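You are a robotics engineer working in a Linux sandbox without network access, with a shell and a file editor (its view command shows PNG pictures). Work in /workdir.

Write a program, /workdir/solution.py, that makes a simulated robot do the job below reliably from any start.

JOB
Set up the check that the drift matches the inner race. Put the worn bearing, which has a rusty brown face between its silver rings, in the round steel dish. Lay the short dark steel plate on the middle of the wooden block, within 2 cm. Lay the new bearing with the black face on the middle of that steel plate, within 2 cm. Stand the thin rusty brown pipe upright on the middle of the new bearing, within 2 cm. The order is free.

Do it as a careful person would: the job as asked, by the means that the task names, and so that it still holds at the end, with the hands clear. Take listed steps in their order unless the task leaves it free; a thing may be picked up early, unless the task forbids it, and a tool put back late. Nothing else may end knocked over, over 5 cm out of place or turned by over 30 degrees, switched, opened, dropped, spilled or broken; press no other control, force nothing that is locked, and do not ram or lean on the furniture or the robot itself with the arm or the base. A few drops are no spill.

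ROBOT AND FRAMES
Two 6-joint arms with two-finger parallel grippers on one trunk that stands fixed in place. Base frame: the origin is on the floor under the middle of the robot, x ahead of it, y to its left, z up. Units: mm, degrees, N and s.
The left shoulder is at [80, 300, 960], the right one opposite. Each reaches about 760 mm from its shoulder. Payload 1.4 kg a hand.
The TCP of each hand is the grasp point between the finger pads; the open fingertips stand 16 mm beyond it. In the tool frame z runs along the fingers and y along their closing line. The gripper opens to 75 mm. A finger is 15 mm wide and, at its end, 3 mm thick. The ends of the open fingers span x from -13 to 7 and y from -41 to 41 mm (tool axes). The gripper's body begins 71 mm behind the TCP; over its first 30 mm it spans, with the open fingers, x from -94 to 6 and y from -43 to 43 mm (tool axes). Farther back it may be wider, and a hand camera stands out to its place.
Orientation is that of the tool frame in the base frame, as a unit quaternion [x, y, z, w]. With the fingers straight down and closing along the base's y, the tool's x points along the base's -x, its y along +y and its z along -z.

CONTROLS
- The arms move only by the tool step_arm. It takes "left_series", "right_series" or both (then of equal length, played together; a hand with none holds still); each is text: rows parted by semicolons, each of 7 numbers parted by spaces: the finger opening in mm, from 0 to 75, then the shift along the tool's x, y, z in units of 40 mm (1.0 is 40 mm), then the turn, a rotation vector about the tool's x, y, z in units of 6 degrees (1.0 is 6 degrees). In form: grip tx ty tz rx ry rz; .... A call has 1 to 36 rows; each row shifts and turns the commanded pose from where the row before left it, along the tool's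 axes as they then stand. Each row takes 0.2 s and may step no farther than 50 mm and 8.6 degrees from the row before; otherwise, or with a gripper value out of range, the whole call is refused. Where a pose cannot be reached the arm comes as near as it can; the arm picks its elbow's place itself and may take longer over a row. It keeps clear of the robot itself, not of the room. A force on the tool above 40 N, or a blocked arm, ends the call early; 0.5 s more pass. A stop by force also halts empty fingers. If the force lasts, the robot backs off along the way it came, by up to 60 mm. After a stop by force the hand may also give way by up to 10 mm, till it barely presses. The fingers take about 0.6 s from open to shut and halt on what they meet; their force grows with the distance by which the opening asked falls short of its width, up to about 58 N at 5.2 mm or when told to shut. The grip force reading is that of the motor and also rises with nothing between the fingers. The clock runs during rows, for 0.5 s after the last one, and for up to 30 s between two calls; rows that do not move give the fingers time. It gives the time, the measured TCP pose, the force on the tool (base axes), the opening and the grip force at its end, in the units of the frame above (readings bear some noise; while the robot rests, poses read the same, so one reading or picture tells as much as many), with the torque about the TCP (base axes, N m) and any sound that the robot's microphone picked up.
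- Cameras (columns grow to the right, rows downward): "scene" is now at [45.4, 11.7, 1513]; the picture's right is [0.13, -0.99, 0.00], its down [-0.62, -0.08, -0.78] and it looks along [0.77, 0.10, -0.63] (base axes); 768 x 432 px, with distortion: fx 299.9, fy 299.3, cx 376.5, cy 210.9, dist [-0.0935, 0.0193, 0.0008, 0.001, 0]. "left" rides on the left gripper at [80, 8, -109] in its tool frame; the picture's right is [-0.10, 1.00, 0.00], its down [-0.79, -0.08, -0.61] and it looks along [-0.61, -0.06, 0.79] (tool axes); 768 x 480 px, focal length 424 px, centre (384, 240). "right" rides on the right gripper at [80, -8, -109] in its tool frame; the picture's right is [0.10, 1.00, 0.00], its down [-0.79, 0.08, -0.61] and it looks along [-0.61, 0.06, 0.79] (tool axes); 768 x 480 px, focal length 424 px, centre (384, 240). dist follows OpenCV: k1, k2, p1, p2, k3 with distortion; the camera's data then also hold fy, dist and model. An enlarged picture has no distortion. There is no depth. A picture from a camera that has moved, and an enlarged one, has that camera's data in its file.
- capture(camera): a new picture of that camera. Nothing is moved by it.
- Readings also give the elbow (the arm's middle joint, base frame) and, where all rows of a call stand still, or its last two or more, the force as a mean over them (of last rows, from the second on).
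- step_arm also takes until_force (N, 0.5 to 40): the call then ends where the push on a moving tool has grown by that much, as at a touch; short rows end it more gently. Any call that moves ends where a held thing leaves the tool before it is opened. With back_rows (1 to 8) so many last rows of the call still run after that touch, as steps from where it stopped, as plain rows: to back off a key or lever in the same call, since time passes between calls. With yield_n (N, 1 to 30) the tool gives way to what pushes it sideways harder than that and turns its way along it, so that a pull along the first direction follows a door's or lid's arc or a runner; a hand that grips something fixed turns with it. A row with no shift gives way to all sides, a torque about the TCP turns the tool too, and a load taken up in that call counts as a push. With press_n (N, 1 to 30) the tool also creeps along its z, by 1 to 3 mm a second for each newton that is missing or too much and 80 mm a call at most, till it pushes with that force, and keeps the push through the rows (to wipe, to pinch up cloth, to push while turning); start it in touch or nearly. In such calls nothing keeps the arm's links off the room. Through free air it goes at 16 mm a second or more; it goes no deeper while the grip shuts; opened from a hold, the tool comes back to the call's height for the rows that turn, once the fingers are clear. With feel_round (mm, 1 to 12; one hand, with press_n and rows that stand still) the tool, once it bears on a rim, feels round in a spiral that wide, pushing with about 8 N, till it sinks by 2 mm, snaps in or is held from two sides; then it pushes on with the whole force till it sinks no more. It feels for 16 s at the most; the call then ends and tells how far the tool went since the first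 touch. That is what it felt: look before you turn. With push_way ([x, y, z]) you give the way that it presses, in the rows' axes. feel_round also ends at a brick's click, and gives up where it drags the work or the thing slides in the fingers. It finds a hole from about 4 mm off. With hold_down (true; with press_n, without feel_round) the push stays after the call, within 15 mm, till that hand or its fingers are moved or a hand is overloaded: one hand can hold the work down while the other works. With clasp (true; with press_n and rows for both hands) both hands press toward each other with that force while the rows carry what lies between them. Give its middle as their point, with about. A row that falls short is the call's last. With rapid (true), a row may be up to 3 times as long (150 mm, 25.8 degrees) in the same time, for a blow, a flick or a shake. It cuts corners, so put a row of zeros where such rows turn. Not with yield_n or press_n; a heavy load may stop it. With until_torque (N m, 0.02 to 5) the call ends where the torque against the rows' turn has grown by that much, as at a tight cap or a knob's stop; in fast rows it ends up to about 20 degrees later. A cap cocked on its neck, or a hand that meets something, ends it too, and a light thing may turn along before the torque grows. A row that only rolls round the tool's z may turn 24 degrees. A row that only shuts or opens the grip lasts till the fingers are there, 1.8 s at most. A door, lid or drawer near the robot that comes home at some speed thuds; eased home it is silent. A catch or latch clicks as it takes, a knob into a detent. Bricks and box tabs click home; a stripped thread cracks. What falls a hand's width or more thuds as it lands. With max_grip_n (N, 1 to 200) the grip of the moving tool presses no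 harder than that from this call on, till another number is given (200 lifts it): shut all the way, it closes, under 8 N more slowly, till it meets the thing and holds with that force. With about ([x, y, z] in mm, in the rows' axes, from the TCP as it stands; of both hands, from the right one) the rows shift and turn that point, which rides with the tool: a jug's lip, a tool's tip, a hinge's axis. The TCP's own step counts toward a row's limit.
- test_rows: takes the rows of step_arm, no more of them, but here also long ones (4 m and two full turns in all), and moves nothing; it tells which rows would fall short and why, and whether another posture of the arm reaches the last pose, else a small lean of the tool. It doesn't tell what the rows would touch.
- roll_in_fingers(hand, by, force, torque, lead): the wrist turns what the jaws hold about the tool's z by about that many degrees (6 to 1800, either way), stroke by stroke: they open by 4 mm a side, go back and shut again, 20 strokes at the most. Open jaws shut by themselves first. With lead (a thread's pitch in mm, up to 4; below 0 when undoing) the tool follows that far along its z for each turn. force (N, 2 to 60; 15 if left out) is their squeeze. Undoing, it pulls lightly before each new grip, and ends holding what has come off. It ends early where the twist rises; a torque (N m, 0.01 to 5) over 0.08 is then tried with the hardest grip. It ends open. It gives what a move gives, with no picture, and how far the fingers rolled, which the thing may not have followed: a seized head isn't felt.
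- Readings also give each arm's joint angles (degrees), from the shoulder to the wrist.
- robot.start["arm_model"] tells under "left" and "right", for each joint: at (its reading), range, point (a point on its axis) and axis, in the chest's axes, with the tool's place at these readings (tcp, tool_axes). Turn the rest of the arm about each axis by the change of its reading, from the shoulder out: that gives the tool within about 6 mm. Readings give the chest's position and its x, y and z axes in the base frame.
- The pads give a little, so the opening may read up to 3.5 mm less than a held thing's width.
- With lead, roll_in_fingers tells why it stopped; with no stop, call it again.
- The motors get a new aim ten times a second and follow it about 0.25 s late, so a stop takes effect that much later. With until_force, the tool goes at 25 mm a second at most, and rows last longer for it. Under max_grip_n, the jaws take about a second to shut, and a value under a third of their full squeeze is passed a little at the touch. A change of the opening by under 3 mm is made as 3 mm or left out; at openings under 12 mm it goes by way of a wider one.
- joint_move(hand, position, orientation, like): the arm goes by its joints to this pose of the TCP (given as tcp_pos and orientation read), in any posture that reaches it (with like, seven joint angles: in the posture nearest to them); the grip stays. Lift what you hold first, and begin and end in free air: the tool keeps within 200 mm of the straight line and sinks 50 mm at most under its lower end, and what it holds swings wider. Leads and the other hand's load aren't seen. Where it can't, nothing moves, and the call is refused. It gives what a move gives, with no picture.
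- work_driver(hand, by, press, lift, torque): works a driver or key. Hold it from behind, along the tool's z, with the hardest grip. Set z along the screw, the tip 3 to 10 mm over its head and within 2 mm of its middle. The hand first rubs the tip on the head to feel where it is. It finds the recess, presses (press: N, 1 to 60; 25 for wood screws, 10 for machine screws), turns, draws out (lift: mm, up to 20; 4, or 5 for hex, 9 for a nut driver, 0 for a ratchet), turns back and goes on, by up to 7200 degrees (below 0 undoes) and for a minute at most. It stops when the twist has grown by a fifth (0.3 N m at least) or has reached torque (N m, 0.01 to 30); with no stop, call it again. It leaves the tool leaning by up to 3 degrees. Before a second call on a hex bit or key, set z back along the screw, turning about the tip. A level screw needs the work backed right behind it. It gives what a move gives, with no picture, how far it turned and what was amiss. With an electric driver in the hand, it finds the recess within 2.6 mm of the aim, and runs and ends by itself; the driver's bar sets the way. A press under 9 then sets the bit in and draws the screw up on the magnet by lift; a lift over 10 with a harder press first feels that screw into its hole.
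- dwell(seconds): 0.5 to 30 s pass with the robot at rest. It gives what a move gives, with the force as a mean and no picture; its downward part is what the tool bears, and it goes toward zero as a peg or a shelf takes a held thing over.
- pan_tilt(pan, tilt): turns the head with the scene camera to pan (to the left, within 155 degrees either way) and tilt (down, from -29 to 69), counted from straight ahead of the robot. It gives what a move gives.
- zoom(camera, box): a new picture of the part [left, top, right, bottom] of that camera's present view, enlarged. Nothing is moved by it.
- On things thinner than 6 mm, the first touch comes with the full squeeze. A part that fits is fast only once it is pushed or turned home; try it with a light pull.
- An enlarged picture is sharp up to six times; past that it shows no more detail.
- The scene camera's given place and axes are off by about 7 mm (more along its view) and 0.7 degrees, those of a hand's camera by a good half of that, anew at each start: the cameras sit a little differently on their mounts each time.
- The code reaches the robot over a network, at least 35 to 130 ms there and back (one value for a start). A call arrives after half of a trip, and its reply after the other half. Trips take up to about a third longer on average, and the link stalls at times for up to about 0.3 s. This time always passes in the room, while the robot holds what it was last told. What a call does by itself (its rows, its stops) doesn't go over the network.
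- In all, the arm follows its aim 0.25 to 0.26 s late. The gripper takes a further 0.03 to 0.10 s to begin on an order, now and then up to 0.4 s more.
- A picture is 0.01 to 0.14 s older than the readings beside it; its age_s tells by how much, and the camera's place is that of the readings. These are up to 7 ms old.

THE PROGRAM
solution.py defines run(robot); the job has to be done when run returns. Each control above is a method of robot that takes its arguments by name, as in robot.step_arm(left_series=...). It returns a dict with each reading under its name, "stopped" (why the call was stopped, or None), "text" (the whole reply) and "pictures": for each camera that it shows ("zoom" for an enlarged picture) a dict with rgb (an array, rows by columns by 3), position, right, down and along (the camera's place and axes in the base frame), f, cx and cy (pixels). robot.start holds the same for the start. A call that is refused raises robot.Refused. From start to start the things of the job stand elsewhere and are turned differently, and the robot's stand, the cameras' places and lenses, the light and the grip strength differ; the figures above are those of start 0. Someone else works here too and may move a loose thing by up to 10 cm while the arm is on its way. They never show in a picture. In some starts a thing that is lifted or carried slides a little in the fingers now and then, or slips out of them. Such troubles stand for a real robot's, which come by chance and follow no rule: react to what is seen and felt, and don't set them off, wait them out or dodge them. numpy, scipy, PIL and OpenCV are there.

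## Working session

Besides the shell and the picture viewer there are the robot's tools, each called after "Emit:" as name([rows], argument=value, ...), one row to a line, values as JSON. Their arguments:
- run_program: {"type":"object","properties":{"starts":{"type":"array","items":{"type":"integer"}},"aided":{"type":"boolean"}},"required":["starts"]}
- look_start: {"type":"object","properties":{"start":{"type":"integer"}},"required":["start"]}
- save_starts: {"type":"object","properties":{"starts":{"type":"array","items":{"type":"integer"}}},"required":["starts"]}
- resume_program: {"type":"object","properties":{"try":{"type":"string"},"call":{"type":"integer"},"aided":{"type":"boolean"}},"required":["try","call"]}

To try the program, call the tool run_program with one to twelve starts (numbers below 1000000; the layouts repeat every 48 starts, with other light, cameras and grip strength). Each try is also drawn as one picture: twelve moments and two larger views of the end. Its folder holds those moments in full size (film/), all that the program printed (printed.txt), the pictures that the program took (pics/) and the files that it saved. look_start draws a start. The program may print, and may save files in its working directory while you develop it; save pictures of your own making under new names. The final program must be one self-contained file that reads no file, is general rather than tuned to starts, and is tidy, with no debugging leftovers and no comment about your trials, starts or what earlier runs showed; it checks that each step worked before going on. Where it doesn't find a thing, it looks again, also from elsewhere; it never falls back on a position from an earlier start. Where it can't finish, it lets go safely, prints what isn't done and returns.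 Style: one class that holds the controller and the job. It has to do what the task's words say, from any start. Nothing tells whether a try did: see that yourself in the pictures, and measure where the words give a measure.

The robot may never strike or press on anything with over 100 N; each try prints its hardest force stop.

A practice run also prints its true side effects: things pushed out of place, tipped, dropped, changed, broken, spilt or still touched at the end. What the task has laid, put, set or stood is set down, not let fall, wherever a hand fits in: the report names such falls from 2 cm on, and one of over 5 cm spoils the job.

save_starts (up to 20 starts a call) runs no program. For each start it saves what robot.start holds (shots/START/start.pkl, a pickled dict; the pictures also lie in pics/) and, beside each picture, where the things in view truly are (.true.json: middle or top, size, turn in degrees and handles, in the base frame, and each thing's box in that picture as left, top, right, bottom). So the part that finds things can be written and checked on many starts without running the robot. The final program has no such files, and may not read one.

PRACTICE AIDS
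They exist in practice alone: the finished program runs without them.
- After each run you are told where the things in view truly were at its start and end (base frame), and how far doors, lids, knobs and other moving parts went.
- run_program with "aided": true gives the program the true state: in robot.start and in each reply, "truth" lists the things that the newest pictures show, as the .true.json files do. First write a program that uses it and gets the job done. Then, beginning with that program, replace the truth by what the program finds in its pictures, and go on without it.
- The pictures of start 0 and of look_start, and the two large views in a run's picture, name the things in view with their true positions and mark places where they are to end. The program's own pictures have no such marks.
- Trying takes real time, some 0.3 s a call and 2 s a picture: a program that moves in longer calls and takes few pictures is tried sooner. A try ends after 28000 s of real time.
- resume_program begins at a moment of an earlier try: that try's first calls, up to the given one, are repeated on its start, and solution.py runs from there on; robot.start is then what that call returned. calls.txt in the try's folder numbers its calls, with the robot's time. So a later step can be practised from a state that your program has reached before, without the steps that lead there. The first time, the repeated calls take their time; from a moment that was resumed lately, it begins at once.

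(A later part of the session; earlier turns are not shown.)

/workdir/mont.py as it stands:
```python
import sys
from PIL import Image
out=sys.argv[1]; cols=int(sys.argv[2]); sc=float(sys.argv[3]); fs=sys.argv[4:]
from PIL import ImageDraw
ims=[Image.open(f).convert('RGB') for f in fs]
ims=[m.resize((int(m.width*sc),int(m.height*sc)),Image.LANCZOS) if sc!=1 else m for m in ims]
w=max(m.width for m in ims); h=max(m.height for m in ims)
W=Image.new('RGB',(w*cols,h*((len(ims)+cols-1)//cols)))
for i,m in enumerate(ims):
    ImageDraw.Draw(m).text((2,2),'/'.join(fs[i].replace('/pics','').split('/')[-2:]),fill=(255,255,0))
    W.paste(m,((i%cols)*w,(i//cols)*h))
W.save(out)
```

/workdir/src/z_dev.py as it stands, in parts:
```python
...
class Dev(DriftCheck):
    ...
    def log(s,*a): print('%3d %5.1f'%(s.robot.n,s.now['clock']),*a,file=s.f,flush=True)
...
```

Emit:
run_program(starts=[106,102,112,113,114,115,116,117,118,119,120,121], aided=true)

```text
start 106: the program ran to its end; ended at 791 s after 529 calls; force stops 0; side effects: none; picture: runs/026_start106/film.png
truly, at the start (base frame, mm): worn bearing middle [650.0, -16.0, 866.0], turned -90.0 degrees; dish top [583.0, 217.0, 874.0], turned -32.0 degrees; short press plate middle [502.0, -86.0, 866.0], turned -90.0 degrees; hardwood block top [620.0, -136.0, 898.0], turned -90.0 degrees; new bearing middle [585.0, -33.0, 866.0], turned 98.0 degrees; steel drift pipe middle [524.0, -226.0, 872.0], turned -85.0 degrees; steel parts dish middle [583.0, 217.0, 881.0], turned -32.0 degrees; hardwood block middle [620.0, -136.0, 879.0], turned -90.0 degrees; new bearing inner race middle [585.0, -33.0, 866.0], turned to 0.0 degrees (shut 0.0, open 360.0); worn bearing inner race middle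 [650.0, -16.0, 866.0], turned to 0.0 degrees (shut 0.0, open 360.0); long nut driver middle [748.0, 437.0, 871.0], turned -90.0 degrees
truly, at the end (base frame, mm): worn bearing middle [599.0, 217.0, 880.0], turned -80.0 degrees; dish top [583.0, 217.0, 874.0], turned -32.0 degrees; short press plate middle [625.0, -137.0, 904.0], turned -160.0 degrees; hardwood block top [621.0, -136.0, 898.0], turned -90.0 degrees; new bearing middle [635.0, -135.0, 916.0], turned 112.0 degrees; steel drift pipe middle [643.0, -136.0, 990.0], turned -48.0 degrees; steel parts dish middle [583.0, 217.0, 881.0], turned -32.0 degrees; worn bearing inner race middle [599.0, 217.0, 880.0], turned to 0.0 degrees (shut 0.0, open 360.0); long nut driver middle [748.0, 437.0, 871.0], turned -90.0 degrees; housing screw middle [715.0, -690.0, 864.0], turned -10.0 degrees
truly, parts that move: new bearing inner race turns from 0 (shut) to 360 (open) degrees: 0 at the start, -46.2 to 11.2 on the way, 10.5 at the end; worn bearing inner race turns from 0 (shut) to 360 (open) degrees: 0 at the start, 0 to 0 on the way, 0 at the end; front puller jaw turns from -6 (shut) to 28 (open) degrees: -0.3 at the start, -0.3 to -0.3 on the way, -0.3 at the end
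Looking again: the pipe wouldn't stand true.
Looking again: the pipe wouldn't stand true.

start 102: the program ran to its end; ended at 353 s after 197 calls; force stops 0; side effects: none; picture: runs/026_start102/film.png
truly, at the start (base frame, mm): worn bearing middle [699.0, 203.0, 866.0], turned 59.0 degrees; short press plate middle [544.0, -1.0, 866.0], turned -90.0 degrees; hardwood block top [670.0, 75.0, 898.0], turned -90.0 degrees; new bearing middle [622.0, 215.0, 866.0], turned 4.0 degrees; steel drift pipe middle [574.0, -176.0, 872.0], turned -85.0 degrees; new bearing inner race middle [622.0, 215.0, 866.0], turned to 0.0 degrees (shut 0.0, open 360.0); steel parts dish middle [639.0, 399.0, 881.0], turned -77.0 degrees; worn bearing inner race middle [699.0, 203.0, 866.0], turned to 0.0 degrees (shut 0.0, open 360.0); hardwood block middle [670.0, 75.0, 879.0], turned -90.0 degrees
truly, at the end (base frame, mm): worn bearing middle [646.0, 402.0, 880.0], turned 79.0 degrees; dish top [639.0, 399.0, 874.0], turned -77.0 degrees; short press plate middle [669.0, 74.0, 904.0], turned -20.0 degrees; hardwood block top [670.0, 75.0, 898.0], turned -90.0 degrees; new bearing middle [671.0, 72.0, 916.0], turned -5.0 degrees; steel drift pipe middle [669.0, 71.0, 990.0], turned 37.0 degrees; steel parts dish middle [639.0, 399.0, 881.0], turned -77.0 degrees; worn bearing inner race middle [646.0, 402.0, 880.0], turned to 0.0 degrees (shut 0.0, open 360.0)
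truly, parts that move: new bearing inner race turns from 0 (shut) to 360 (open) degrees: 0 at the start, -13.5 to 0 on the way, -13.3 at the end; worn bearing inner race turns from 0 (shut) to 360 (open) degrees: 0 at the start, 0 to 0 on the way, 0 at the end; shaft seal box lid turns from 0 (shut) to 150 (open) degrees: -0 at the start, -0 to -0 on the way, -0 at the end; repair kit box lid turns from 0 (shut) to 150 (open) degrees: -0 at the start, -0 to -0 on the way, -0 at the end; front puller jaw turns from -6 (shut) to 28 (open) degrees: -0.3 at the start, -0.3 to -0.3 on the way, -0.3 at the end

start 112: the program ran to its end; ended at 398 s after 236 calls; force stops 0; side effects: none; picture: runs/026_start112/film.png
truly, at the start (base frame, mm): worn bearing middle [633.0, 127.0, 866.0], turned -6.0 degrees; dish top [602.0, 336.0, 874.0], turned -116.0 degrees; short press plate middle [519.0, 128.0, 866.0], turned -90.0 degrees; hardwood block top [620.0, -4.0, 898.0], turned -90.0 degrees; new bearing middle [570.0, 116.0, 866.0], turned -90.0 degrees; steel drift pipe middle [524.0, -226.0, 872.0], turned -85.0 degrees; steel parts dish middle [602.0, 336.0, 881.0], turned -116.0 degrees; new bearing inner race middle [570.0, 116.0, 866.0], turned to 0.0 degrees (shut 0.0, open 360.0); worn bearing inner race middle [633.0, 127.0, 866.0], turned to 0.0 degrees (shut 0.0, open 360.0); hardwood block middle [620.0, -4.0, 879.0], turned -90.0 degrees; long nut driver middle [748.0, 437.0, 871.0], turned -90.0 degrees
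truly, at the end (base frame, mm): worn bearing middle [605.0, 332.0, 880.0], turned 11.0 degrees; dish top [602.0, 336.0, 874.0], turned -116.0 degrees; short press plate middle [620.0, -6.0, 904.0], turned -30.0 degrees; hardwood block top [620.0, -4.0, 898.0], turned -90.0 degrees; new bearing middle [622.0, -8.0, 916.0], turned -100.0 degrees; steel drift pipe middle [624.0, -8.0, 990.0], turned 47.0 degrees; steel parts dish middle [602.0, 336.0, 881.0], turned -116.0 degrees; worn bearing inner race middle [605.0, 332.0, 880.0], turned to -0.0 degrees (shut 0.0, open 360.0); long nut driver middle [748.0, 437.0, 871.0], turned -90.0 degrees; housing screw middle [715.0, -690.0, 864.0], turned -10.0 degrees
truly, parts that move: new bearing inner race turns from 0 (shut) to 360 (open) degrees: 0 at the start, -7.6 to 0 on the way, -2.3 at the end; worn bearing inner race turns from 0 (shut) to 360 (open) degrees: 0 at the start, 0 to 0 on the way, -0 at the end; repair kit box lid turns from 0 (shut) to 150 (open) degrees: -0 at the start, -0 to -0 on the way, -0 at the end; shaft seal box lid turns from 0 (shut) to 150 (open) degrees: -0 at the start, -0 to -0 on the way, -0 at the end

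start 113: the program ran to its end; ended at 386 s after 223 calls; force stops 1, the hardest at 40 N; side effects: none; picture: runs/026_start113/film.png
truly, at the start (base frame, mm): worn bearing middle [657.0, 139.0, 866.0], turned 33.0 degrees; dish top [606.0, 281.0, 874.0], turned -91.0 degrees; short press plate middle [527.0, -44.0, 866.0], turned -90.0 degrees; hardwood block top [620.0, 1.0, 898.0], turned -90.0 degrees; new bearing middle [570.0, 139.0, 866.0], turned 100.0 degrees; steel drift pipe middle [524.0, -226.0, 872.0], turned -85.0 degrees; steel parts dish middle [606.0, 281.0, 881.0], turned -91.0 degrees; new bearing inner race middle [570.0, 139.0, 866.0], turned to 0.0 degrees (shut 0.0, open 360.0); worn bearing inner race middle [657.0, 139.0, 866.0], turned to 0.0 degrees (shut 0.0, open 360.0); hardwood block middle [620.0, 1.0, 879.0], turned -90.0 degrees
truly, at the end (base frame, mm): worn bearing middle [605.0, 278.0, 880.0], turned 45.0 degrees; dish top [606.0, 281.0, 874.0], turned -91.0 degrees; short press plate middle [624.0, 2.0, 904.0], turned -150.0 degrees; hardwood block top [620.0, 1.0, 898.0], turned -90.0 degrees; new bearing middle [624.0, 1.0, 916.0], turned 51.0 degrees; steel drift pipe middle [626.0, 1.0, 990.0], turned 33.0 degrees; worn bearing inner race middle [605.0, 278.0, 880.0], turned to 0.0 degrees (shut 0.0, open 360.0); steel parts dish middle [606.0, 281.0, 881.0], turned -91.0 degrees; long nut driver middle [748.0, 437.0, 871.0], turned -90.0 degrees; housing screw middle [715.0, -690.0, 864.0], turned -10.0 degrees
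truly, parts that move: new bearing inner race turns from 0 (shut) to 360 (open) degrees: 0 at the start, 0 to 19.8 on the way, 19.6 at the end; worn bearing inner race turns from 0 (shut) to 360 (open) degrees: 0 at the start, 0 to 0 on the way, 0 at the end; repair kit box lid turns from 0 (shut) to 150 (open) degrees: -0 at the start, -0 to -0 on the way, -0 at the end; shaft seal box lid turns from 0 (shut) to 150 (open) degrees: -0 at the start, -0 to -0 on the way, -0 at the end
Looking again: the worn isn't seen where it was.
Looking again: the right arm was stopped: stopped in row 1 (right hand): the force on the tool passed its limit at 40 N (the readings are from after the stop); the commanded pose is now the measured one.

start 114: the program ran to its end; ended at 576 s after 387 calls; force stops 0; side effects: none; picture: runs/026_start114/film.png
truly, at the start (base frame, mm): worn bearing middle [562.0, 54.0, 866.0], turned -110.0 degrees; dish top [497.0, 278.0, 874.0], turned -131.0 degrees; short press plate middle [442.0, -102.0, 866.0], turned -90.0 degrees; hardwood block top [520.0, -80.0, 898.0], turned -90.0 degrees; new bearing middle [459.0, 29.0, 866.0], turned 23.0 degrees; steel drift pipe middle [424.0, -226.0, 872.0], turned -85.0 degrees; steel parts dish middle [497.0, 278.0, 881.0], turned -131.0 degrees; hardwood block middle [520.0, -80.0, 879.0], turned -90.0 degrees; new bearing inner race middle [459.0, 29.0, 866.0], turned to 0.0 degrees (shut 0.0, open 360.0); worn bearing inner race middle [562.0, 54.0, 866.0], turned to 0.0 degrees (shut 0.0, open 360.0); long nut driver middle [648.0, 437.0, 871.0], turned -90.0 degrees; pump seal plate middle [778.0, -295.0, 894.0], turned -105.0 degrees; chrome cap nut middle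 [807.0, -208.0, 868.0], turned -80.0 degrees; earth lug middle [812.0, -223.0, 866.0], turned -75.0 degrees
truly, at the end (base frame, mm): worn bearing middle [510.0, 278.0, 880.0], turned -90.0 degrees; dish top [497.0, 278.0, 874.0], turned -131.0 degrees; short press plate middle [521.0, -80.0, 904.0], turned -151.0 degrees; hardwood block top [521.0, -80.0, 898.0], turned -90.0 degrees; new bearing middle [523.0, -80.0, 916.0], turned 4.0 degrees; steel drift pipe middle [524.0, -81.0, 990.0], turned 134.0 degrees; steel parts dish middle [497.0, 278.0, 881.0], turned -131.0 degrees; worn bearing inner race middle [510.0, 278.0, 880.0], turned to -0.0 degrees (shut 0.0, open 360.0); long nut driver middle [648.0, 437.0, 871.0], turned -90.0 degrees; housing screw middle [615.0, -690.0, 864.0], turned -10.0 degrees; housing screw middle [623.0, -725.0, 864.0], turned -1.0 degrees; housing screw middle [615.0, -760.0, 864.0], turned 8.0 degrees; housing screw middle [623.0, -795.0, 864.0], turned 17.0 degrees; rubber mallet middle [750.0, 720.0, 889.0], turned -86.0 degrees
truly, parts that move: new bearing inner race turns from 0 (shut) to 360 (open) degrees: 0 at the start, -49.9 to 0.1 on the way, -49 at the end; worn bearing inner race turns from 0 (shut) to 360 (open) degrees: 0 at the start, 0 to 0 on the way, -0 at the end; front puller jaw turns from -6 (shut) to 28 (open) degrees: -0.3 at the start, -0.3 to -0.3 on the way, -0.3 at the end; upper puller jaw turns from -6 (shut) to 28 (open) degrees: 21 at the start, 21 to 21 on the way, 21 at the end; puller screw turns from -14400 (shut) to 480 (open) degrees: -0 at the start, -0 to -0 on the way, -0 at the end
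Looking again: the right arm was stopped: stopped in row 6 (right hand): the held thing left the tool; the commanded pose is now the measured one.
Looking again: the pipe wouldn't stand true.

start 115: the program ran to its end; ended at 807 s after 473 calls; force stops 0; side effects: none; picture: runs/026_start115/film.png
truly, at the start (base frame, mm): worn bearing middle [662.0, 68.0, 866.0], turned 103.0 degrees; dish top [595.0, 274.0, 874.0], turned -22.0 degrees; short press plate middle [507.0, -73.0, 866.0], turned -90.0 degrees; hardwood block top [620.0, -82.0, 898.0], turned -90.0 degrees; new bearing middle [558.0, 56.0, 866.0], turned 111.0 degrees; steel drift pipe middle [524.0, -226.0, 872.0], turned -85.0 degrees; steel parts dish middle [595.0, 274.0, 881.0], turned -22.0 degrees; new bearing inner race middle [558.0, 56.0, 866.0], turned to 0.0 degrees (shut 0.0, open 360.0); hardwood block middle [620.0, -82.0, 879.0], turned -90.0 degrees; worn bearing inner race middle [662.0, 68.0, 866.0], turned to 0.0 degrees (shut 0.0, open 360.0)
truly, at the end (base frame, mm): worn bearing middle [602.0, 275.0, 880.0], turned 123.0 degrees; dish top [595.0, 274.0, 874.0], turned -22.0 degrees; short press plate middle [620.0, -84.0, 904.0], turned -159.0 degrees; hardwood block top [620.0, -82.0, 898.0], turned -90.0 degrees; new bearing middle [621.0, -82.0, 916.0], turned 89.0 degrees; steel drift pipe middle [642.0, -390.0, 873.0], turned 162.0 degrees; steel parts dish middle [595.0, 274.0, 881.0], turned -22.0 degrees; worn bearing inner race middle [602.0, 275.0, 880.0], turned to 0.0 degrees (shut 0.0, open 360.0); long nut driver middle [748.0, 437.0, 871.0], turned -90.0 degrees; housing screw middle [715.0, -690.0, 864.0], turned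 -10.0 degrees
truly, parts that move: new bearing inner race turns from 0 (shut) to 360 (open) degrees: 0 at the start, -87 to 0 on the way, -74.2 at the end; worn bearing inner race turns from 0 (shut) to 360 (open) degrees: 0 at the start, 0 to 0 on the way, 0 at the end; ratchet lever turns from -25 (shut) to 25 (open) degrees: -25 at the start, -25 to -25 on the way, -25 at the end; bearing box lid turns from 0 (shut) to 150 (open) degrees: -0 at the start, -0 to -0 on the way, -0 at the end; front puller jaw turns from -6 (shut) to 28 (open) degrees: -0.3 at the start, -0.3 to -0.3 on the way, -0.3 at the end; upper puller jaw turns from -6 (shut) to 28 (open) degrees: 21 at the start, 21 to 21 on the way, 21 at the end; puller screw turns from -14400 (shut) to 480 (open) degrees: -0 at the start, -0 to -0 on the way, -0 at the end; puller spindle slides from -60 (shut) to 2 (open) mm: 0 at the start, 0 to 0 on the way, 0 at the end
Looking again: the pipe wouldn't stand true.
Looking again: the new isn't seen where it was.
Looking again: the right arm was stopped: stopped in row 10 (right hand): the held thing left the tool; the commanded pose is now the measured one.
Looking again: the right hand has no way to go on with the pipe.
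Looking again: the right hand has no way to go on with the pipe.
Looking again: the right hand has no way to go on with the pipe.
Looking again: the right hand has no way to go on with the pipe.
Looking again: the right hand has no way to go on with the pipe.
Not done: the pipe isn't seen in its place on the new.

start 116: the program ran to its end; ended at 355 s after 202 calls; force stops 0; side effects: none; picture: runs/026_start116/film.png
truly, at the start (base frame, mm): worn bearing middle [666.0, 55.0, 866.0], turned -152.0 degrees; dish top [615.0, 231.0, 874.0], turned 15.0 degrees; short press plate middle [505.0, 44.0, 866.0], turned -90.0 degrees; hardwood block top [620.0, -78.0, 898.0], turned -90.0 degrees; new bearing middle [589.0, 35.0, 866.0], turned 75.0 degrees; steel drift pipe middle [524.0, -326.0, 872.0], turned -85.0 degrees; steel parts dish middle [615.0, 231.0, 881.0], turned 15.0 degrees; hardwood block middle [620.0, -78.0, 879.0], turned -90.0 degrees; new bearing inner race middle [589.0, 35.0, 866.0], turned to 0.0 degrees (shut 0.0, open 360.0); long nut driver middle [748.0, 337.0, 871.0], turned -90.0 degrees; worn bearing inner race middle [666.0, 55.0, 866.0], turned to 0.0 degrees (shut 0.0, open 360.0)
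truly, at the end (base frame, mm): worn bearing middle [623.0, 234.0, 880.0], turned -134.0 degrees; dish top [615.0, 231.0, 874.0], turned 15.0 degrees; short press plate middle [622.0, -79.0, 904.0], turned -150.0 degrees; hardwood block top [620.0, -78.0, 898.0], turned -90.0 degrees; new bearing middle [627.0, -84.0, 916.0], turned 65.0 degrees; steel drift pipe middle [629.0, -85.0, 990.0], turned 7.0 degrees; steel parts dish middle [615.0, 231.0, 881.0], turned 15.0 degrees; worn bearing inner race middle [623.0, 234.0, 880.0], turned to -0.0 degrees (shut 0.0, open 360.0); long nut driver middle [748.0, 337.0, 871.0], turned -90.0 degrees
truly, parts that move: new bearing inner race turns from 0 (shut) to 360 (open) degrees: 0 at the start, -0.1 to 0 on the way, 0 at the end; worn bearing inner race turns from 0 (shut) to 360 (open) degrees: 0 at the start, 0 to 0 on the way, -0 at the end; shaft seal box lid turns from 0 (shut) to 150 (open) degrees: -0 at the start, -0 to -0 on the way, -0 at the end; repair kit box lid turns from 0 (shut) to 150 (open) degrees: -0 at the start, -0 to -0 on the way, -0 at the end; front puller jaw turns from -6 (shut) to 28 (open) degrees: -0.3 at the start, -0.3 to -0.3 on the way, -0.3 at the end

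start 117: the program ran to its end; ended at 345 s after 196 calls; force stops 0; side effects: none; picture: runs/026_start117/film.png
truly, at the start (base frame, mm): worn bearing middle [712.0, 115.0, 866.0], turned -85.0 degrees; dish top [651.0, 295.0, 874.0], turned -122.0 degrees; short press plate middle [585.0, 8.0, 866.0], turned -90.0 degrees; hardwood block top [670.0, -6.0, 898.0], turned -90.0 degrees; new bearing middle [603.0, 94.0, 866.0], turned -149.0 degrees; steel drift pipe middle [574.0, -226.0, 872.0], turned -85.0 degrees; steel parts dish middle [651.0, 295.0, 881.0], turned -122.0 degrees; new bearing inner race middle [603.0, 94.0, 866.0], turned to 0.0 degrees (shut 0.0, open 360.0); worn bearing inner race middle [712.0, 115.0, 866.0], turned to 0.0 degrees (shut 0.0, open 360.0); hardwood block middle [670.0, -6.0, 879.0], turned -90.0 degrees; long nut driver middle [798.0, 437.0, 871.0], turned -90.0 degrees
truly, at the end (base frame, mm): worn bearing middle [654.0, 295.0, 880.0], turned -76.0 degrees; dish top [651.0, 295.0, 874.0], turned -122.0 degrees; short press plate middle [664.0, -6.0, 904.0], turned -29.0 degrees; hardwood block top [670.0, -6.0, 898.0], turned -90.0 degrees; new bearing middle [666.0, -9.0, 916.0], turned -159.0 degrees; steel drift pipe middle [666.0, -9.0, 990.0], turned -14.0 degrees; worn bearing inner race middle [654.0, 295.0, 880.0], turned to 0.0 degrees (shut 0.0, open 360.0); steel parts dish middle [651.0, 295.0, 881.0], turned -122.0 degrees
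truly, parts that move: new bearing inner race turns from 0 (shut) to 360 (open) degrees: 0 at the start, -0.3 to 0 on the way, -0.3 at the end; worn bearing inner race turns from 0 (shut) to 360 (open) degrees: 0 at the start, 0 to 0 on the way, 0 at the end; repair kit box lid turns from 0 (shut) to 150 (open) degrees: -0 at the start, -0 to -0 on the way, -0 at the end; shaft seal box lid turns from 0 (shut) to 150 (open) degrees: -0 at the start, -0 to -0 on the way, -0 at the end; bearing box lid turns from 0 (shut) to 150 (open) degrees: -0 at the start, -0 to -0 on the way, -0 at the end; front puller jaw turns from -6 (shut) to 28 (open) degrees: -0.3 at the start, -0.3 to -0.3 on the way, -0.3 at the end

start 118: the program ran to its end; ended at 920 s after 607 calls; force stops 0; side effects: none; picture: runs/026_start118/film.png
truly, at the start (base frame, mm): worn bearing middle [687.0, 32.0, 866.0], turned 134.0 degrees; dish top [638.0, 287.0, 874.0], turned -2.0 degrees; short press plate middle [548.0, -94.0, 866.0], turned -90.0 degrees; hardwood block top [670.0, -76.0, 898.0], turned -90.0 degrees; new bearing middle [609.0, 39.0, 866.0], turned -16.0 degrees; steel drift pipe middle [574.0, -226.0, 872.0], turned -85.0 degrees; steel parts dish middle [638.0, 287.0, 881.0], turned -2.0 degrees; new bearing inner race middle [609.0, 39.0, 866.0], turned to 0.0 degrees (shut 0.0, open 360.0); hardwood block middle [670.0, -76.0, 879.0], turned -90.0 degrees; worn bearing inner race middle [687.0, 32.0, 866.0], turned to 0.0 degrees (shut 0.0, open 360.0); long nut driver middle [798.0, 437.0, 871.0], turned -90.0 degrees
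truly, at the end (base frame, mm): worn bearing middle [643.0, 289.0, 880.0], turned 152.0 degrees; dish top [638.0, 287.0, 874.0], turned -2.0 degrees; short press plate middle [673.0, -72.0, 904.0], turned -159.0 degrees; hardwood block top [671.0, -76.0, 898.0], turned -90.0 degrees; new bearing middle [670.0, -75.0, 916.0], turned -23.0 degrees; steel drift pipe middle [669.0, -74.0, 990.0], turned 26.0 degrees; worn bearing inner race middle [643.0, 289.0, 880.0], turned to 0.0 degrees (shut 0.0, open 360.0); steel parts dish middle [638.0, 287.0, 881.0], turned -2.0 degrees
truly, parts that move: new bearing inner race turns from 0 (shut) to 360 (open) degrees: 0 at the start, -91.8 to 34.6 on the way, -58.4 at the end; worn bearing inner race turns from 0 (shut) to 360 (open) degrees: 0 at the start, 0 to 0 on the way, 0 at the end; front puller jaw turns from -6 (shut) to 28 (open) degrees: -0.3 at the start, -0.3 to -0.3 on the way, -0.3 at the end
Looking again: the pipe wouldn't stand true.
Looking again: the pipe wouldn't stand true.

start 119: the program ran to its end; ended at 868 s after 569 calls; force stops 0; side effects: none; picture: runs/026_start119/film.png
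truly, at the start (base frame, mm): worn bearing middle [667.0, 59.0, 866.0], turned 69.0 degrees; dish top [618.0, 258.0, 874.0], turned 165.0 degrees; short press plate middle [517.0, 7.0, 866.0], turned -90.0 degrees; hardwood block top [620.0, -75.0, 898.0], turned -90.0 degrees; new bearing middle [575.0, 59.0, 866.0], turned -17.0 degrees; steel drift pipe middle [524.0, -226.0, 872.0], turned -85.0 degrees; steel parts dish middle [618.0, 258.0, 881.0], turned 165.0 degrees; new bearing inner race middle [575.0, 59.0, 866.0], turned to 0.0 degrees (shut 0.0, open 360.0); hardwood block middle [620.0, -75.0, 879.0], turned -90.0 degrees; worn bearing inner race middle [667.0, 59.0, 866.0], turned to 0.0 degrees (shut 0.0, open 360.0); long nut driver middle [748.0, 437.0, 871.0], turned -90.0 degrees
truly, at the end (base frame, mm): worn bearing middle [622.0, 262.0, 880.0], turned 86.0 degrees; dish top [618.0, 258.0, 874.0], turned 165.0 degrees; short press plate middle [623.0, -72.0, 904.0], turned -159.0 degrees; hardwood block top [621.0, -75.0, 898.0], turned -90.0 degrees; new bearing middle [623.0, -73.0, 916.0], turned -28.0 degrees; steel drift pipe middle [630.0, -70.0, 990.0], turned 26.0 degrees; worn bearing inner race middle [622.0, 262.0, 880.0], turned to 0.0 degrees (shut 0.0, open 360.0); steel parts dish middle [618.0, 258.0, 881.0], turned 165.0 degrees; long nut driver middle [748.0, 437.0, 871.0], turned -90.0 degrees; housing screw middle [715.0, -690.0, 864.0], turned -10.0 degrees
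truly, parts that move: new bearing inner race turns from 0 (shut) to 360 (open) degrees: 0 at the start, -37.4 to 14.6 on the way, 2 at the end; worn bearing inner race turns from 0 (shut) to 360 (open) degrees: 0 at the start, 0 to 0 on the way, 0 at the end; repair kit box lid turns from 0 (shut) to 150 (open) degrees: -0 at the start, -0 to -0 on the way, -0 at the end; front puller jaw turns from -6 (shut) to 28 (open) degrees: -0.3 at the start, -0.3 to -0.3 on the way, -0.3 at the end; puller spindle slides from -60 (shut) to 2 (open) mm: 0 at the start, 0 to 0 on the way, 0 at the end
Looking again: the pipe wouldn't stand true.
Looking again: the pipe wouldn't stand true.
Looking again: the new isn't seen where it was.

start 120: the program ran to its end; ended at 383 s after 235 calls; force stops 0; side effects: none; picture: runs/026_start120/film.png
truly, at the start (base frame, mm): worn bearing middle [642.0, 120.0, 866.0], turned 57.0 degrees; short press plate middle [521.0, 34.0, 866.0], turned -90.0 degrees; hardwood block top [620.0, 14.0, 898.0], turned -90.0 degrees; new bearing middle [560.0, 123.0, 866.0], turned 47.0 degrees; steel drift pipe middle [524.0, -226.0, 872.0], turned -85.0 degrees; steel parts dish middle [595.0, 352.0, 881.0], turned -123.0 degrees; new bearing inner race middle [560.0, 123.0, 866.0], turned to 0.0 degrees (shut 0.0, open 360.0); worn bearing inner race middle [642.0, 120.0, 866.0], turned to 0.0 degrees (shut 0.0, open 360.0); hardwood block middle [620.0, 14.0, 879.0], turned -90.0 degrees; long nut driver middle [748.0, 437.0, 871.0], turned -90.0 degrees
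truly, at the end (base frame, mm): worn bearing middle [606.0, 350.0, 880.0], turned 82.0 degrees; dish top [595.0, 352.0, 874.0], turned -122.0 degrees; short press plate middle [618.0, 13.0, 904.0], turned -29.0 degrees; hardwood block top [620.0, 14.0, 898.0], turned -90.0 degrees; new bearing middle [623.0, 13.0, 916.0], turned 37.0 degrees; steel drift pipe middle [624.0, 14.0, 990.0], turned 17.0 degrees; steel parts dish middle [595.0, 352.0, 881.0], turned -122.0 degrees; worn bearing inner race middle [606.0, 350.0, 880.0], turned to 0.0 degrees (shut 0.0, open 360.0); long nut driver middle [748.0, 437.0, 871.0], turned -90.0 degrees; housing screw middle [715.0, -690.0, 864.0], turned -10.0 degrees
truly, parts that move: new bearing inner race turns from 0 (shut) to 360 (open) degrees: 0 at the start, -3 to 5.3 on the way, 5.3 at the end; worn bearing inner race turns from 0 (shut) to 360 (open) degrees: 0 at the start, 0 to 0 on the way, 0 at the end; repair kit box lid turns from 0 (shut) to 150 (open) degrees: -0 at the start, -0 to -0 on the way, -0 at the end

start 121: the program ran to its end; ended at 410 s after 242 calls; force stops 0; side effects: none; picture: runs/026_start121/film.png
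truly, at the start (base frame, mm): worn bearing middle [667.0, 14.0, 866.0], turned 90.0 degrees; dish top [613.0, 204.0, 874.0], turned -110.0 degrees; short press plate middle [500.0, -35.0, 866.0], turned -90.0 degrees; hardwood block top [620.0, -87.0, 898.0], turned -90.0 degrees; new bearing middle [568.0, 18.0, 866.0], turned 134.0 degrees; steel drift pipe middle [524.0, -176.0, 872.0], turned -85.0 degrees; steel parts dish middle [613.0, 204.0, 881.0], turned -110.0 degrees; hardwood block middle [620.0, -87.0, 879.0], turned -90.0 degrees; new bearing inner race middle [568.0, 18.0, 866.0], turned to 0.0 degrees (shut 0.0, open 360.0); worn bearing inner race middle [667.0, 14.0, 866.0], turned to 0.0 degrees (shut 0.0, open 360.0)
truly, at the end (base frame, mm): worn bearing middle [615.0, 210.0, 880.0], turned 108.0 degrees; dish top [613.0, 204.0, 874.0], turned -110.0 degrees; short press plate middle [619.0, -84.0, 904.0], turned -40.0 degrees; hardwood block top [620.0, -87.0, 898.0], turned -90.0 degrees; new bearing middle [615.0, -84.0, 916.0], turned 125.0 degrees; steel drift pipe middle [614.0, -83.0, 990.0], turned -9.0 degrees; worn bearing inner race middle [615.0, 210.0, 880.0], turned to -0.0 degrees (shut 0.0, open 360.0); steel parts dish middle [613.0, 204.0, 881.0], turned -110.0 degrees; long nut driver middle [748.0, 487.0, 871.0], turned -90.0 degrees; housing screw middle [715.0, -640.0, 864.0], turned -10.0 degrees; housing screw middle [723.0, -675.0, 864.0], turned -1.0 degrees
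truly, parts that move: new bearing inner race turns from 0 (shut) to 360 (open) degrees: 0 at the start, -0.1 to 0.4 on the way, 0.4 at the end; worn bearing inner race turns from 0 (shut) to 360 (open) degrees: 0 at the start, 0 to 0 on the way, -0 at the end; repair kit box lid turns from 0 (shut) to 150 (open) degrees: -0 at the start, -0 to -0 on the way, -0 at the end
```

```bash
cd /workdir && cat > st.sh <<'EOF'
#!/bin/sh
# st.sh run n : standing log
awk '/MOVE pipe.*goal/{p=1} p' runs/$1/log.txt | grep -E "hover|touch|stands|released|PRINT|hold pipe|SIDE|located new" | head -n ${3:-1000} | tail -n ${2:-30} | sed -E 's/^ *([0-9]+) +[0-9.]+ +/\1 /; s/ +/ /g; s/\[ /[/g; s/\. / /g; s/\.\]/]/g; s/ gap [0-9.]+//' | cut -c1-150
EOF
chmod +x st.sh; ./st.sh 026_start106 48 56; echo; for s in 102 112 113 114 115 116 117 118 119 120 121; do echo $s $(grep -c stands runs/026_start$s/log.txt); done
```

```text
205 located new 0.76 tw [5 -17.5 3.3] sh [18.9 60.6 -64.9] q [18 47 39 64 60 -42]
205 SIDE pipe 0.43 step [-4.7 -0 -8.6 -0 -5.4 0 ] at [-28.5 0.8 -7.5] TRUE [616 -142 994] y-44 t12.0
208 hover err [-1.2 0.2 13.2] [0.6 -2.1 -0.2] F [-9.0, -3.4, -4.1] q [15 29 84 8 84 -2]
209 touch asked 16 gone 7.7 above 5.5 thing [639.5 -133.9 995.3] z [-1.3 -0.3] Fz -0.1
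210 touch asked 9 gone -0.2 above 5.8 thing [641.1 -132.5 995.6] z [-1.7 -0.3] Fz -0.2
212 hold pipe 0.61 step [8 -0.1 5.1 -0.1 -0.1 0.1] at [-20.5 0.7 -2.4] TRUE [626 -138 990] y-43 t2.0
212 located new 0.56 tw [0.4 1.5 -0.8] sh [13.4 0.2 -10.1] q [15 31 83 8 84 -3]
213 located new 0.76 tw [5.1 -17.7 3.4] sh [19.5 62.1 -64.6] q [18 47 39 65 60 -42]
213 SIDE pipe 0.52 step [-7.8 0 -13.5 0 0.2 -0 ] at [-28.9 0.7 -16.3] TRUE [626 -138 990] y-43 t2.0
213 stands foot [-1.8 -1.7 13.7] tilt [-1.4 -0.2] q [15 31 83 8 84 -3] TRUE [626 -138 990] y-43 t2.0 TRUE [624 -139 916] y108 t0.0
220 hold pipe 0.59 step [9.9 0.1 15.6 0.2 -0.7 -0.1] at [-19 0.7 -0.7] TRUE [629 -137 993] y-44 t3.0
220 located new 0.63 tw [0.3 0.9 -1.7] sh [12.5 0 -10.7] q [15 31 82 8 85 -2]
221 located new 0.76 tw [5.3 -17.6 3.3] sh [19.6 61.8 -65 ] q [18 47 39 65 60 -42]
221 SIDE pipe 0.44 step [-3.9 0 -14.5 -0 -3.9 0 ] at [-22.9 0.7 -15.2] TRUE [629 -137 993] y-44 t3.0
224 hover err [-1.2 -0.9 12.6] [0.4 -1.7 -0.3] F [-7.3, -3.4, -4.9] q [15 34 72 20 86 -1]
225 touch asked 16 gone 2.8 above 9.8 thing [640.9 -133.5 999.4] z [-1.7 -0.4] Fz -0.9
226 touch asked 13 gone 0.4 above 9.4 thing [645.8 -132.1 999 ] z [-2.1 -0.6] Fz -0.6
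227 touch asked 7 gone 0.7 above 8.7 thing [647.3 -130.9 998.3] z [-2.7 -0.7] Fz 2.8
229 hold pipe 0.65 step [7.7 -0.1 11.4 -0.4 -0.2 -0.1] at [-15.2 0.6 -3.8] TRUE [640 -134 990] y-45 t2.0
229 located new 0.53 tw [-1 0.5 0.1] sh [4.3 -4.1 -9.3] q [15 37 70 19 86 -1]
230 located new 0.76 tw [5.2 -17.6 3.6] sh [18.9 66 -65.6] q [18 47 39 65 60 -42]
230 SIDE pipe 0.43 step [-6 0 4.3 -0 0.9 0 ] at [-21.2 0.6 0.5] TRUE [640 -134 990] y-45 t2.0
230 stands foot [12.7 4.7 -0.1] tilt [-1.5 -2.8] q [15 37 70 19 86 -1] TRUE [640 -134 990] y-45 t2.0 TRUE [633 -136 916] y111 t0.0
236 hold pipe 0.71 step [2.5 -0.2 -2.3 -0.3 2.5 0.2] at [-18.7 0.4 -1.8] TRUE [627 -135 1011] y-45 t3.0
236 located new 0.63 tw [-0.3 1.3 -0.1] sh [4.5 -4.6 -11.2] q [16 33 71 21 88 -2]
237 located new 0.76 tw [5.3 -17.6 3.4] sh [18.8 66.2 -64.6] q [18 47 39 65 60 -42]
237 SIDE pipe 0.42 step [-4 -0 -2.5 0 2.7 0 ] at [-23.8 0.5 -3.3] TRUE [627 -135 1011] y-45 t3.0
240 hover err [0.2 0.6 13.6] [0.3 -1 -0 ] F [2.6, 0.3, -3.0] q [16 32 78 12 87 -2]
241 touch asked 17 gone 1.5 above 12.1 thing [640.2 -132 1001.8] z [-0.8 -0.5] Fz -3.4
242 touch asked 15 gone 7.3 above 4.8 thing [644.7 -130.7 994.4] z [-0.5 -0.4] Fz -3.7
243 touch asked 8 gone 0.6 above 4.2 thing [646.2 -130 993.9] z [-0.6 -0.6] Fz -1.5
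244 touch asked 5 gone 0.6 above 3.6 thing [647.7 -129.6 993.3] z [-0.9 -0.6] Fz -0.4
246 hold pipe 0.62 step [7.6 0 3.9 0 0.8 -0.2] at [-16.2 0.5 0.5] TRUE [638 -128 990] y-44 t2.0
246 located new 0.56 tw [-0.3 0.9 -0.7] sh [2.8 -1.1 -8.8] q [16 34 76 12 87 -2]
247 located new 0.76 tw [5.3 -17.6 3.5] sh [17.8 68.2 -65.1] q [18 47 39 65 60 -42]
247 SIDE pipe 0.36 step [-3 -0 3.4 -0 -4.2 -0 ] at [-20.6 0.5 3.2] TRUE [638 -128 990] y-44 t2.0
247 stands foot [15.2 10.1 0.3] tilt [-4.8 -1.4] q [16 34 76 12 87 -2] TRUE [638 -128 990] y-44 t2.0 TRUE [632 -136 916] y111 t0.0
255 hold pipe 0.71 step [1 0.1 -2.8 -0.1 3.6 0.1] at [-19.6 0.6 0.4] TRUE [626 -138 1010] y-45 t2.0
255 located new 0.64 tw [0.2 0.5 -0.2] sh [3.9 -1 -11.6] q [15 32 73 20 87 -2]
256 located new 0.76 tw [5.2 -17.6 3.4] sh [15.2 71.2 -65.1] q [18 47 39 65 60 -42]
256 SIDE pipe 0.41 step [-5.8 0 -5 0 1.7 -0 ] at [-25.7 0.6 -3.7] TRUE [626 -138 1010] y-45 t2.0
260 hover err [1.4 -0.4 7.4] [0.2 -0.8 0.1] F [6.7, 1.7, -1.6] q [15 32 79 12 86 -2]
261 touch asked 10 gone 0.1 above 7.3 thing [640.7 -132.5 997 ] z [-1.3 -0.3] Fz -2.0
262 touch asked 10 gone 1.4 above 5.8 thing [640.7 -132.5 995.6] z [-1.2 -0.3] Fz 0.2
263 touch asked 9 gone 0.3 above 5.5 thing [641.9 -132.2 995.3] z [-1.4 -0.3] Fz -0.8
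264 touch asked 4 gone -0.3 above 5.8 thing [642.9 -131.9 995.6] z [-1.7 -0.4] Fz 0.8
266 hold pipe 0.68 step [7.3 0 3.1 0.1 0.4 -0.1] at [-18.4 0.6 -0.6] TRUE [634 -135 990] y-44 t2.0
266 located new 0.55 tw [-0.2 1.5 0.2] sh [2.7 -2.3 -9 ] q [15 33 79 10 86 -2]

102 1
112 4
113 2
114 12
115 10
116 2
117 1
118 23
119 19
120 4
121 6
```

```bash
cd /workdir && ./st.sh 026_start106 100 9; cd runs/026_start106; ls d19* d20* | tr '\n' ' '; python3 ../../mont.py ../../v/a.png 2 1 $(ls d*loc_new.jpg | awk -F'[d_]' '$2>180' | head -3) d205_hold_pipe.jpg
```

```text
190 touch asked 10 gone 3.5 above 4.0 thing [540.8 -230.8 877.2] z [0.3 28.9] Fz 1.5
191 touch asked 7 gone 0.5 above 3.5 thing [540.7 -228.9 876.7] z [-0 29.7] Fz 2.7
192 touch asked 6 gone 0.8 above 2.7 thing [540.7 -229.5 875.9] z [-0.2 29.9] Fz 5.8
196 hold pipe 0.61 step [1.3 0.8 3.1 0.1 -1.4 -0.1] at [-25.4 0.8 -5.9] TRUE [529 -267 900] y-179 t86.0
198 hold pipe 0.56 step [-1.5 0.5 10 0.2 6.1 0 ] at [-27.6 0.8 2.5] TRUE [538 -179 1005] y-46 t16.0
203 located new 0.68 tw [4.6 -17.5 2 ] sh [16.8 56.8 -64.5] q [18 47 39 64 60 -42]
204 hold pipe 0.63 step [4.4 -0.1 -1.7 0.2 -4.4 -0.2] at [-23.2 0.8 0.8] TRUE [616 -142 994] y-44 t12.0
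204 located new 0.49 tw [1.3 1.3 -0.1] sh [12.1 0.7 -12.9] q [14 25 98 -12 83 -1]
205 located new 0.76 tw [5 -17.5 3.3] sh [18.9 60.6 -64.9] q [18 47 39 64 60 -42]
d196_hold_pipe.jpg d198_hold_pipe.jpg d198_loc_block.jpg d203_loc_new.jpg d204_hold_pipe.jpg d204_loc_new.jpg d205_hold_pipe.jpg d205_loc_new.jpg 
```

View /workdir/v/a.png

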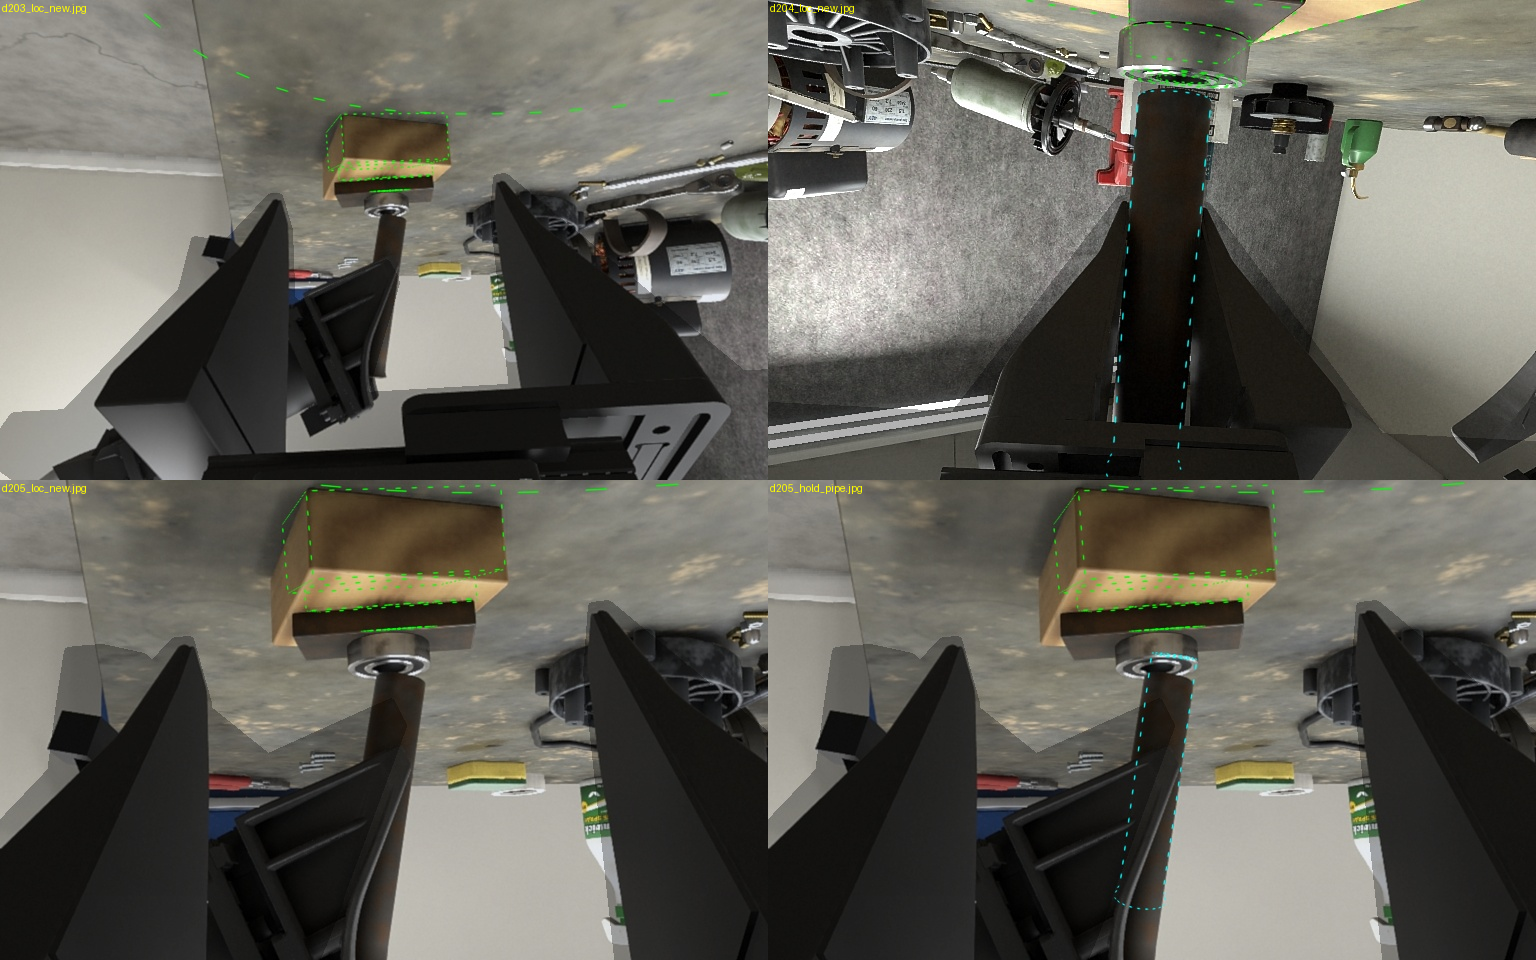

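```bash
cd /workdir && for s in 102 112 113 114 115 116 117 118 119 120 121; do echo == $s; ./st.sh 026_start$s 2000 | grep -B1 -E "SIDE" | grep located | head -1 | cut -c1-70;  ./st.sh 026_start$s 2000 | grep stands | head -4 | sed -E 's/q \[[^]]*\]//; s/ y-?[0-9]+//g; s/TRUE//g; s/ t0.0$//'; done
```

```text
== 102
176 located new 0.54 tw [-0.7 -1 -2.5] sh [5.3 13 4.4] q [2 34 62 59 6
186 stands foot [-1.7 0.1 -3.1] tilt [0.6 -0.7]   [670 70 990] t1.0  [671 72 916]
== 112
169 located new 0.61 tw [0.5 0.7 2.5] sh [20.7 11.5 3 ] q [11 26 65 58
179 stands foot [2.3 3.2 2.3] tilt [-0.5 0.2]   [624 -4 990] t1.0  [622 -8 916]
193 stands foot [5.2 5.2 0 ] tilt [-3.5 -2.4]   [625 -4 990] t1.0  [622 -8 916]
212 stands foot [3 0.3 2.4] tilt [-0.9 -0.6]   [624 -9 990] t1.0  [622 -8 916]
225 stands foot [1.5 -0.2 2 ] tilt [0.1 -0.1]   [624 -9 990] t1.0  [622 -8 916]
== 113
187 located new 0.75 tw [2.1 -19.4 1.1] sh [-33 8.4 -66.3] q [7 28 69 
194 stands foot [23.2 12.2 17.5] tilt [-2.8 -0.8]   [646 14 991] t4.0  [624 1 916]
212 stands foot [0.1 -1.1 -0.4] tilt [0.7 -0.5]   [627 1 990] t1.0  [624 1 916]
== 114
192 located new 0.64 tw [-1.4 -0.2 3.3] sh [-19.7 8.5 6.4] q [21 9 90 
199 stands foot [-1.4 -0.4 2.4] tilt [0.3 -0 ]   [520 -80 990] t2.0  [521 -81 916]
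212 stands foot [2.4 3.4 2.9] tilt [-0.3 -0.5]   [524 -77 990] t1.0  [521 -81 916]
224 stands foot [3.1 1.9 -1.5] tilt [-6.3 -3.5]   [522 -80 990] t2.0  [521 -81 916]
240 stands foot [2.3 3.7 2.7] tilt [-0.2 -0.6]   [525 -76 990] t1.0  [521 -81 916]
== 115
165 located new 0.74 tw [3.9 -20 3.7] sh [-20.5 62.4 -64.1] q [18 35 6
172 stands foot [-0.3 1.3 12.8] tilt [-0.3 0.5]   [615 -84 990] t3.0  [618 -85 916]
188 stands foot [15.6 4.7 0.2] tilt [-0.9 -0.4]   [626 -82 991] t7.0  [618 -85 916]
202 stands foot [-6 -1.8 -0.6] tilt [0.4 0 ]   [611 -86 993] t2.0  [618 -85 916]
219 stands foot [-7.4 -5.3 23.7] tilt [1.9 -1.5]   [611 -91 995] t2.0  [618 -85 916]
== 116
172 located new 0.57 tw [2.5 5.4 -3.6] sh [-22.1 13.7 -12.8] q [14 30 
179 stands foot [-1.5 -2 1.3] tilt [0.1 -0.5]   [626 -85 990] t0.0  [627 -84 916]
191 stands foot [1 -0.9 1.4] tilt [0.2 0.3]   [629 -85 990] t0.0  [627 -84 916]
== 117
177 located new 0.56 tw [-1.4 2.1 0.4] sh [8.1 9.8 1.3] q [8 45 40 73 
185 stands foot [-1.3 0.7 -2.2] tilt [0.4 0.2]   [666 -8 990] t1.0  [666 -9 916]
== 118
178 located new 0.79 tw [4.6 -20.4 -3.3] sh [-50 31.6 -64.5] q [18 39 
187 stands foot [26.6 12.1 -0.1] tilt [-0.5 -0.4]   [686 -68 991] t11.0  [675 -73 916]
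205 stands foot [10.2 11 -0.1] tilt [-1.7 -1.3]   [673 -68 991] t5.0  [667 -76 916]
223 stands foot [14.3 0.3 19.6] tilt [-5.2 -0.9]   [674 -76 990] t5.0  [667 -76 916]
238 stands foot [14.8 6.2 -0.2] tilt [-0.8 -0.8]   [676 -72 990] t2.0  [667 -76 916]
== 119
177 located new 0.77 tw [3.6 -21.1 8.1] sh [1.3 60 -52.9] q [13 42 49 
186 stands foot [11.7 2.6 1.1] tilt [-9 -2.6]   [633 -71 990] t2.0  [622 -74 916]
206 stands foot [15.3 3.1 0.9] tilt [-7.5 -2.2]   [638 -70 990] t2.0  [622 -74 916]
223 stands foot [17.2 7.9 -0.2] tilt [-2.4 -0.8]   [647 -62 990] t3.0  [623 -74 917]
240 stands foot [14.1 4.3 0.2] tilt [-5 -2]   [637 -69 990] t3.0  [622 -74 916]
== 120
177 located new 0.58 tw [1.6 2.1 -1.2] sh [-8.1 9.9 -2.3] q [4 25 68 5
183 stands foot [-0.7 -1.8 1.5] tilt [-0.1 -0.2]   [622 11 990] t0.0  [623 12 916]
197 stands foot [3.2 0.1 1.7] tilt [-0.9 0.5]   [625 13 990] t1.0  [623 12 916]
211 stands foot [3.1 1.1 1.7] tilt [-0.8 -0.1]   [625 13 990] t1.0  [623 12 916]
224 stands foot [0.6 1.4 2 ] tilt [0.5 -0.9]   [624 12 990] t1.0  [623 12 916]
== 121
162 located new 0.60 tw [2.1 1.8 -2.5] sh [-5.1 20.2 -3.3] q [12 39 50
168 stands foot [0.4 2.8 2.5] tilt [-0.9 0.2]   [614 -81 990] t1.0  [615 -84 916]
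180 stands foot [1.5 0.2 2.8] tilt [-0.7 -0.6]   [615 -85 990] t1.0  [615 -84 916]
194 stands foot [3.9 1.1 4.1] tilt [-0.4 0.1]   [618 -83 990] t1.0  [615 -84 916]
207 stands foot [3.7 -0.1 3 ] tilt [-0.7 -0.1]   [617 -84 990] t1.0  [615 -84 916]
```

```bash
cd /workdir && grep -n "" runs/026_start115/log.txt | tail -n 32 | sed -E 's/^[0-9]+: *([0-9]+) +[0-9.]+ +/\1 /; s/ +/ /g; s/\[ /[/g; s/\. / /g; s/block.*worn/../' | cut -c1-150
```

```text
396 closing err [-0.6 -2.2 -1.3] [-2.4 1.1 0 ] F [-9.7, 0.3, 5.3] q [0 51 68 61 127 -91]
400 hold pipe 0.54 step [-0.5 0.2 1.3 0.4 -1.2 -0.5] at [-26.3 0.2 -10.8] gap 23.7 TRUE [537 -403 897.] y17 t86.0
401 PRINT Looking again: the right arm was stopped: stopped in row 10 (right hand): the held thing left the tool; the commanded pose is now the measur
408 survey edge 473.0 .. 0.57 [596 289 880] pipe 0.54 [634 -374 873]
408 MOVE pipe right 17 ('DRAG', array([-95.3, 55 , 0 ]))
410 located pipe 0.45 tw [-4 3.6 -0.2] sh [-3.7 10 5.9] q [-8 34 65 40 89 0]
415 located pipe 0.31 tw [-4.2 3.7 -0.9] sh [-4.4 11.6 7 ] q [-7 43 64 31 94 0]
424 closing err [3.8 -0.3 6.2] [-0.3 -0.9 0 ] F [-1.1, 1.1, 5.4] q [-7 46 63 31 95 1]
425 closing err [-60.7 46.5 -10.1] [-2.7 -12.3 -3.1] F [7.1, -4.7, 5.7] q [0 26 107 -4 102 6]
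433 survey edge 473.0 .. 0.57 [596 289 880] pipe 0.53 [629 -372 873]
433 MOVE pipe right 35 ('via', array([518., -350.]), np.float64(90.0))
435 located pipe 0.58 tw [-3.4 -0.4 1.4] sh [-18.7 20.4 -10 ] q [-14 54 37 68 73 -85]
435 PRINT Looking again: the right hand has no way to go on with the pipe.
441 survey edge 473.0 .. 0.58 [596 289 880] pipe 0.52 [630 -372 873]
441 MOVE pipe right 36 ('via', array([518., -300.]), np.float64(90.0))
443 located pipe 0.50 tw [-3 -1.1 2.4] sh [-19.2 24.4 -12.9] q [-19 58 30 71 57 -88]
443 PRINT Looking again: the right hand has no way to go on with the pipe.
449 survey edge 473.0 .. 0.59 [596 289 880] pipe 0.54 [629 -372 873]
449 MOVE pipe right 34 ('via', array([543., -300.]), np.float64(90.0))
451 located pipe 0.57 tw [-3.5 -0.5 1.2] sh [-19.8 21.2 -12.1] q [-14 55 34 69 74 -84]
451 PRINT Looking again: the right hand has no way to go on with the pipe.
457 survey edge 473.0 .. 0.59 [596 289 880] pipe 0.51 [630 -372 873]
457 MOVE pipe right 43 ('via', array([518., -300.]), np.float64(90.0))
459 located pipe 0.57 tw [-1.9 2.9 1.3] sh [-13.3 42.2 -11.6] q [-19 57 32 70 57 -89]
459 PRINT Looking again: the right hand has no way to go on with the pipe.
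465 survey edge 473.0 .. 0.60 [596 289 880] pipe 0.52 [629 -372 873]
465 MOVE pipe right 44 ('via', array([543., -350.]), np.float64(80.0))
467 located pipe 0.49 tw [-3.6 -1.3 2.5] sh [-17 24.1 -12.3] q [-20 58 31 71 57 -89]
467 PRINT Looking again: the right hand has no way to go on with the pipe.
473 survey edge 473.0 .. 0.58 [596 289 880] pipe 0.50 [630 -372 873]
473 PRINT Not done: the pipe isn't seen in its place on the new.
473 end real 1157
```

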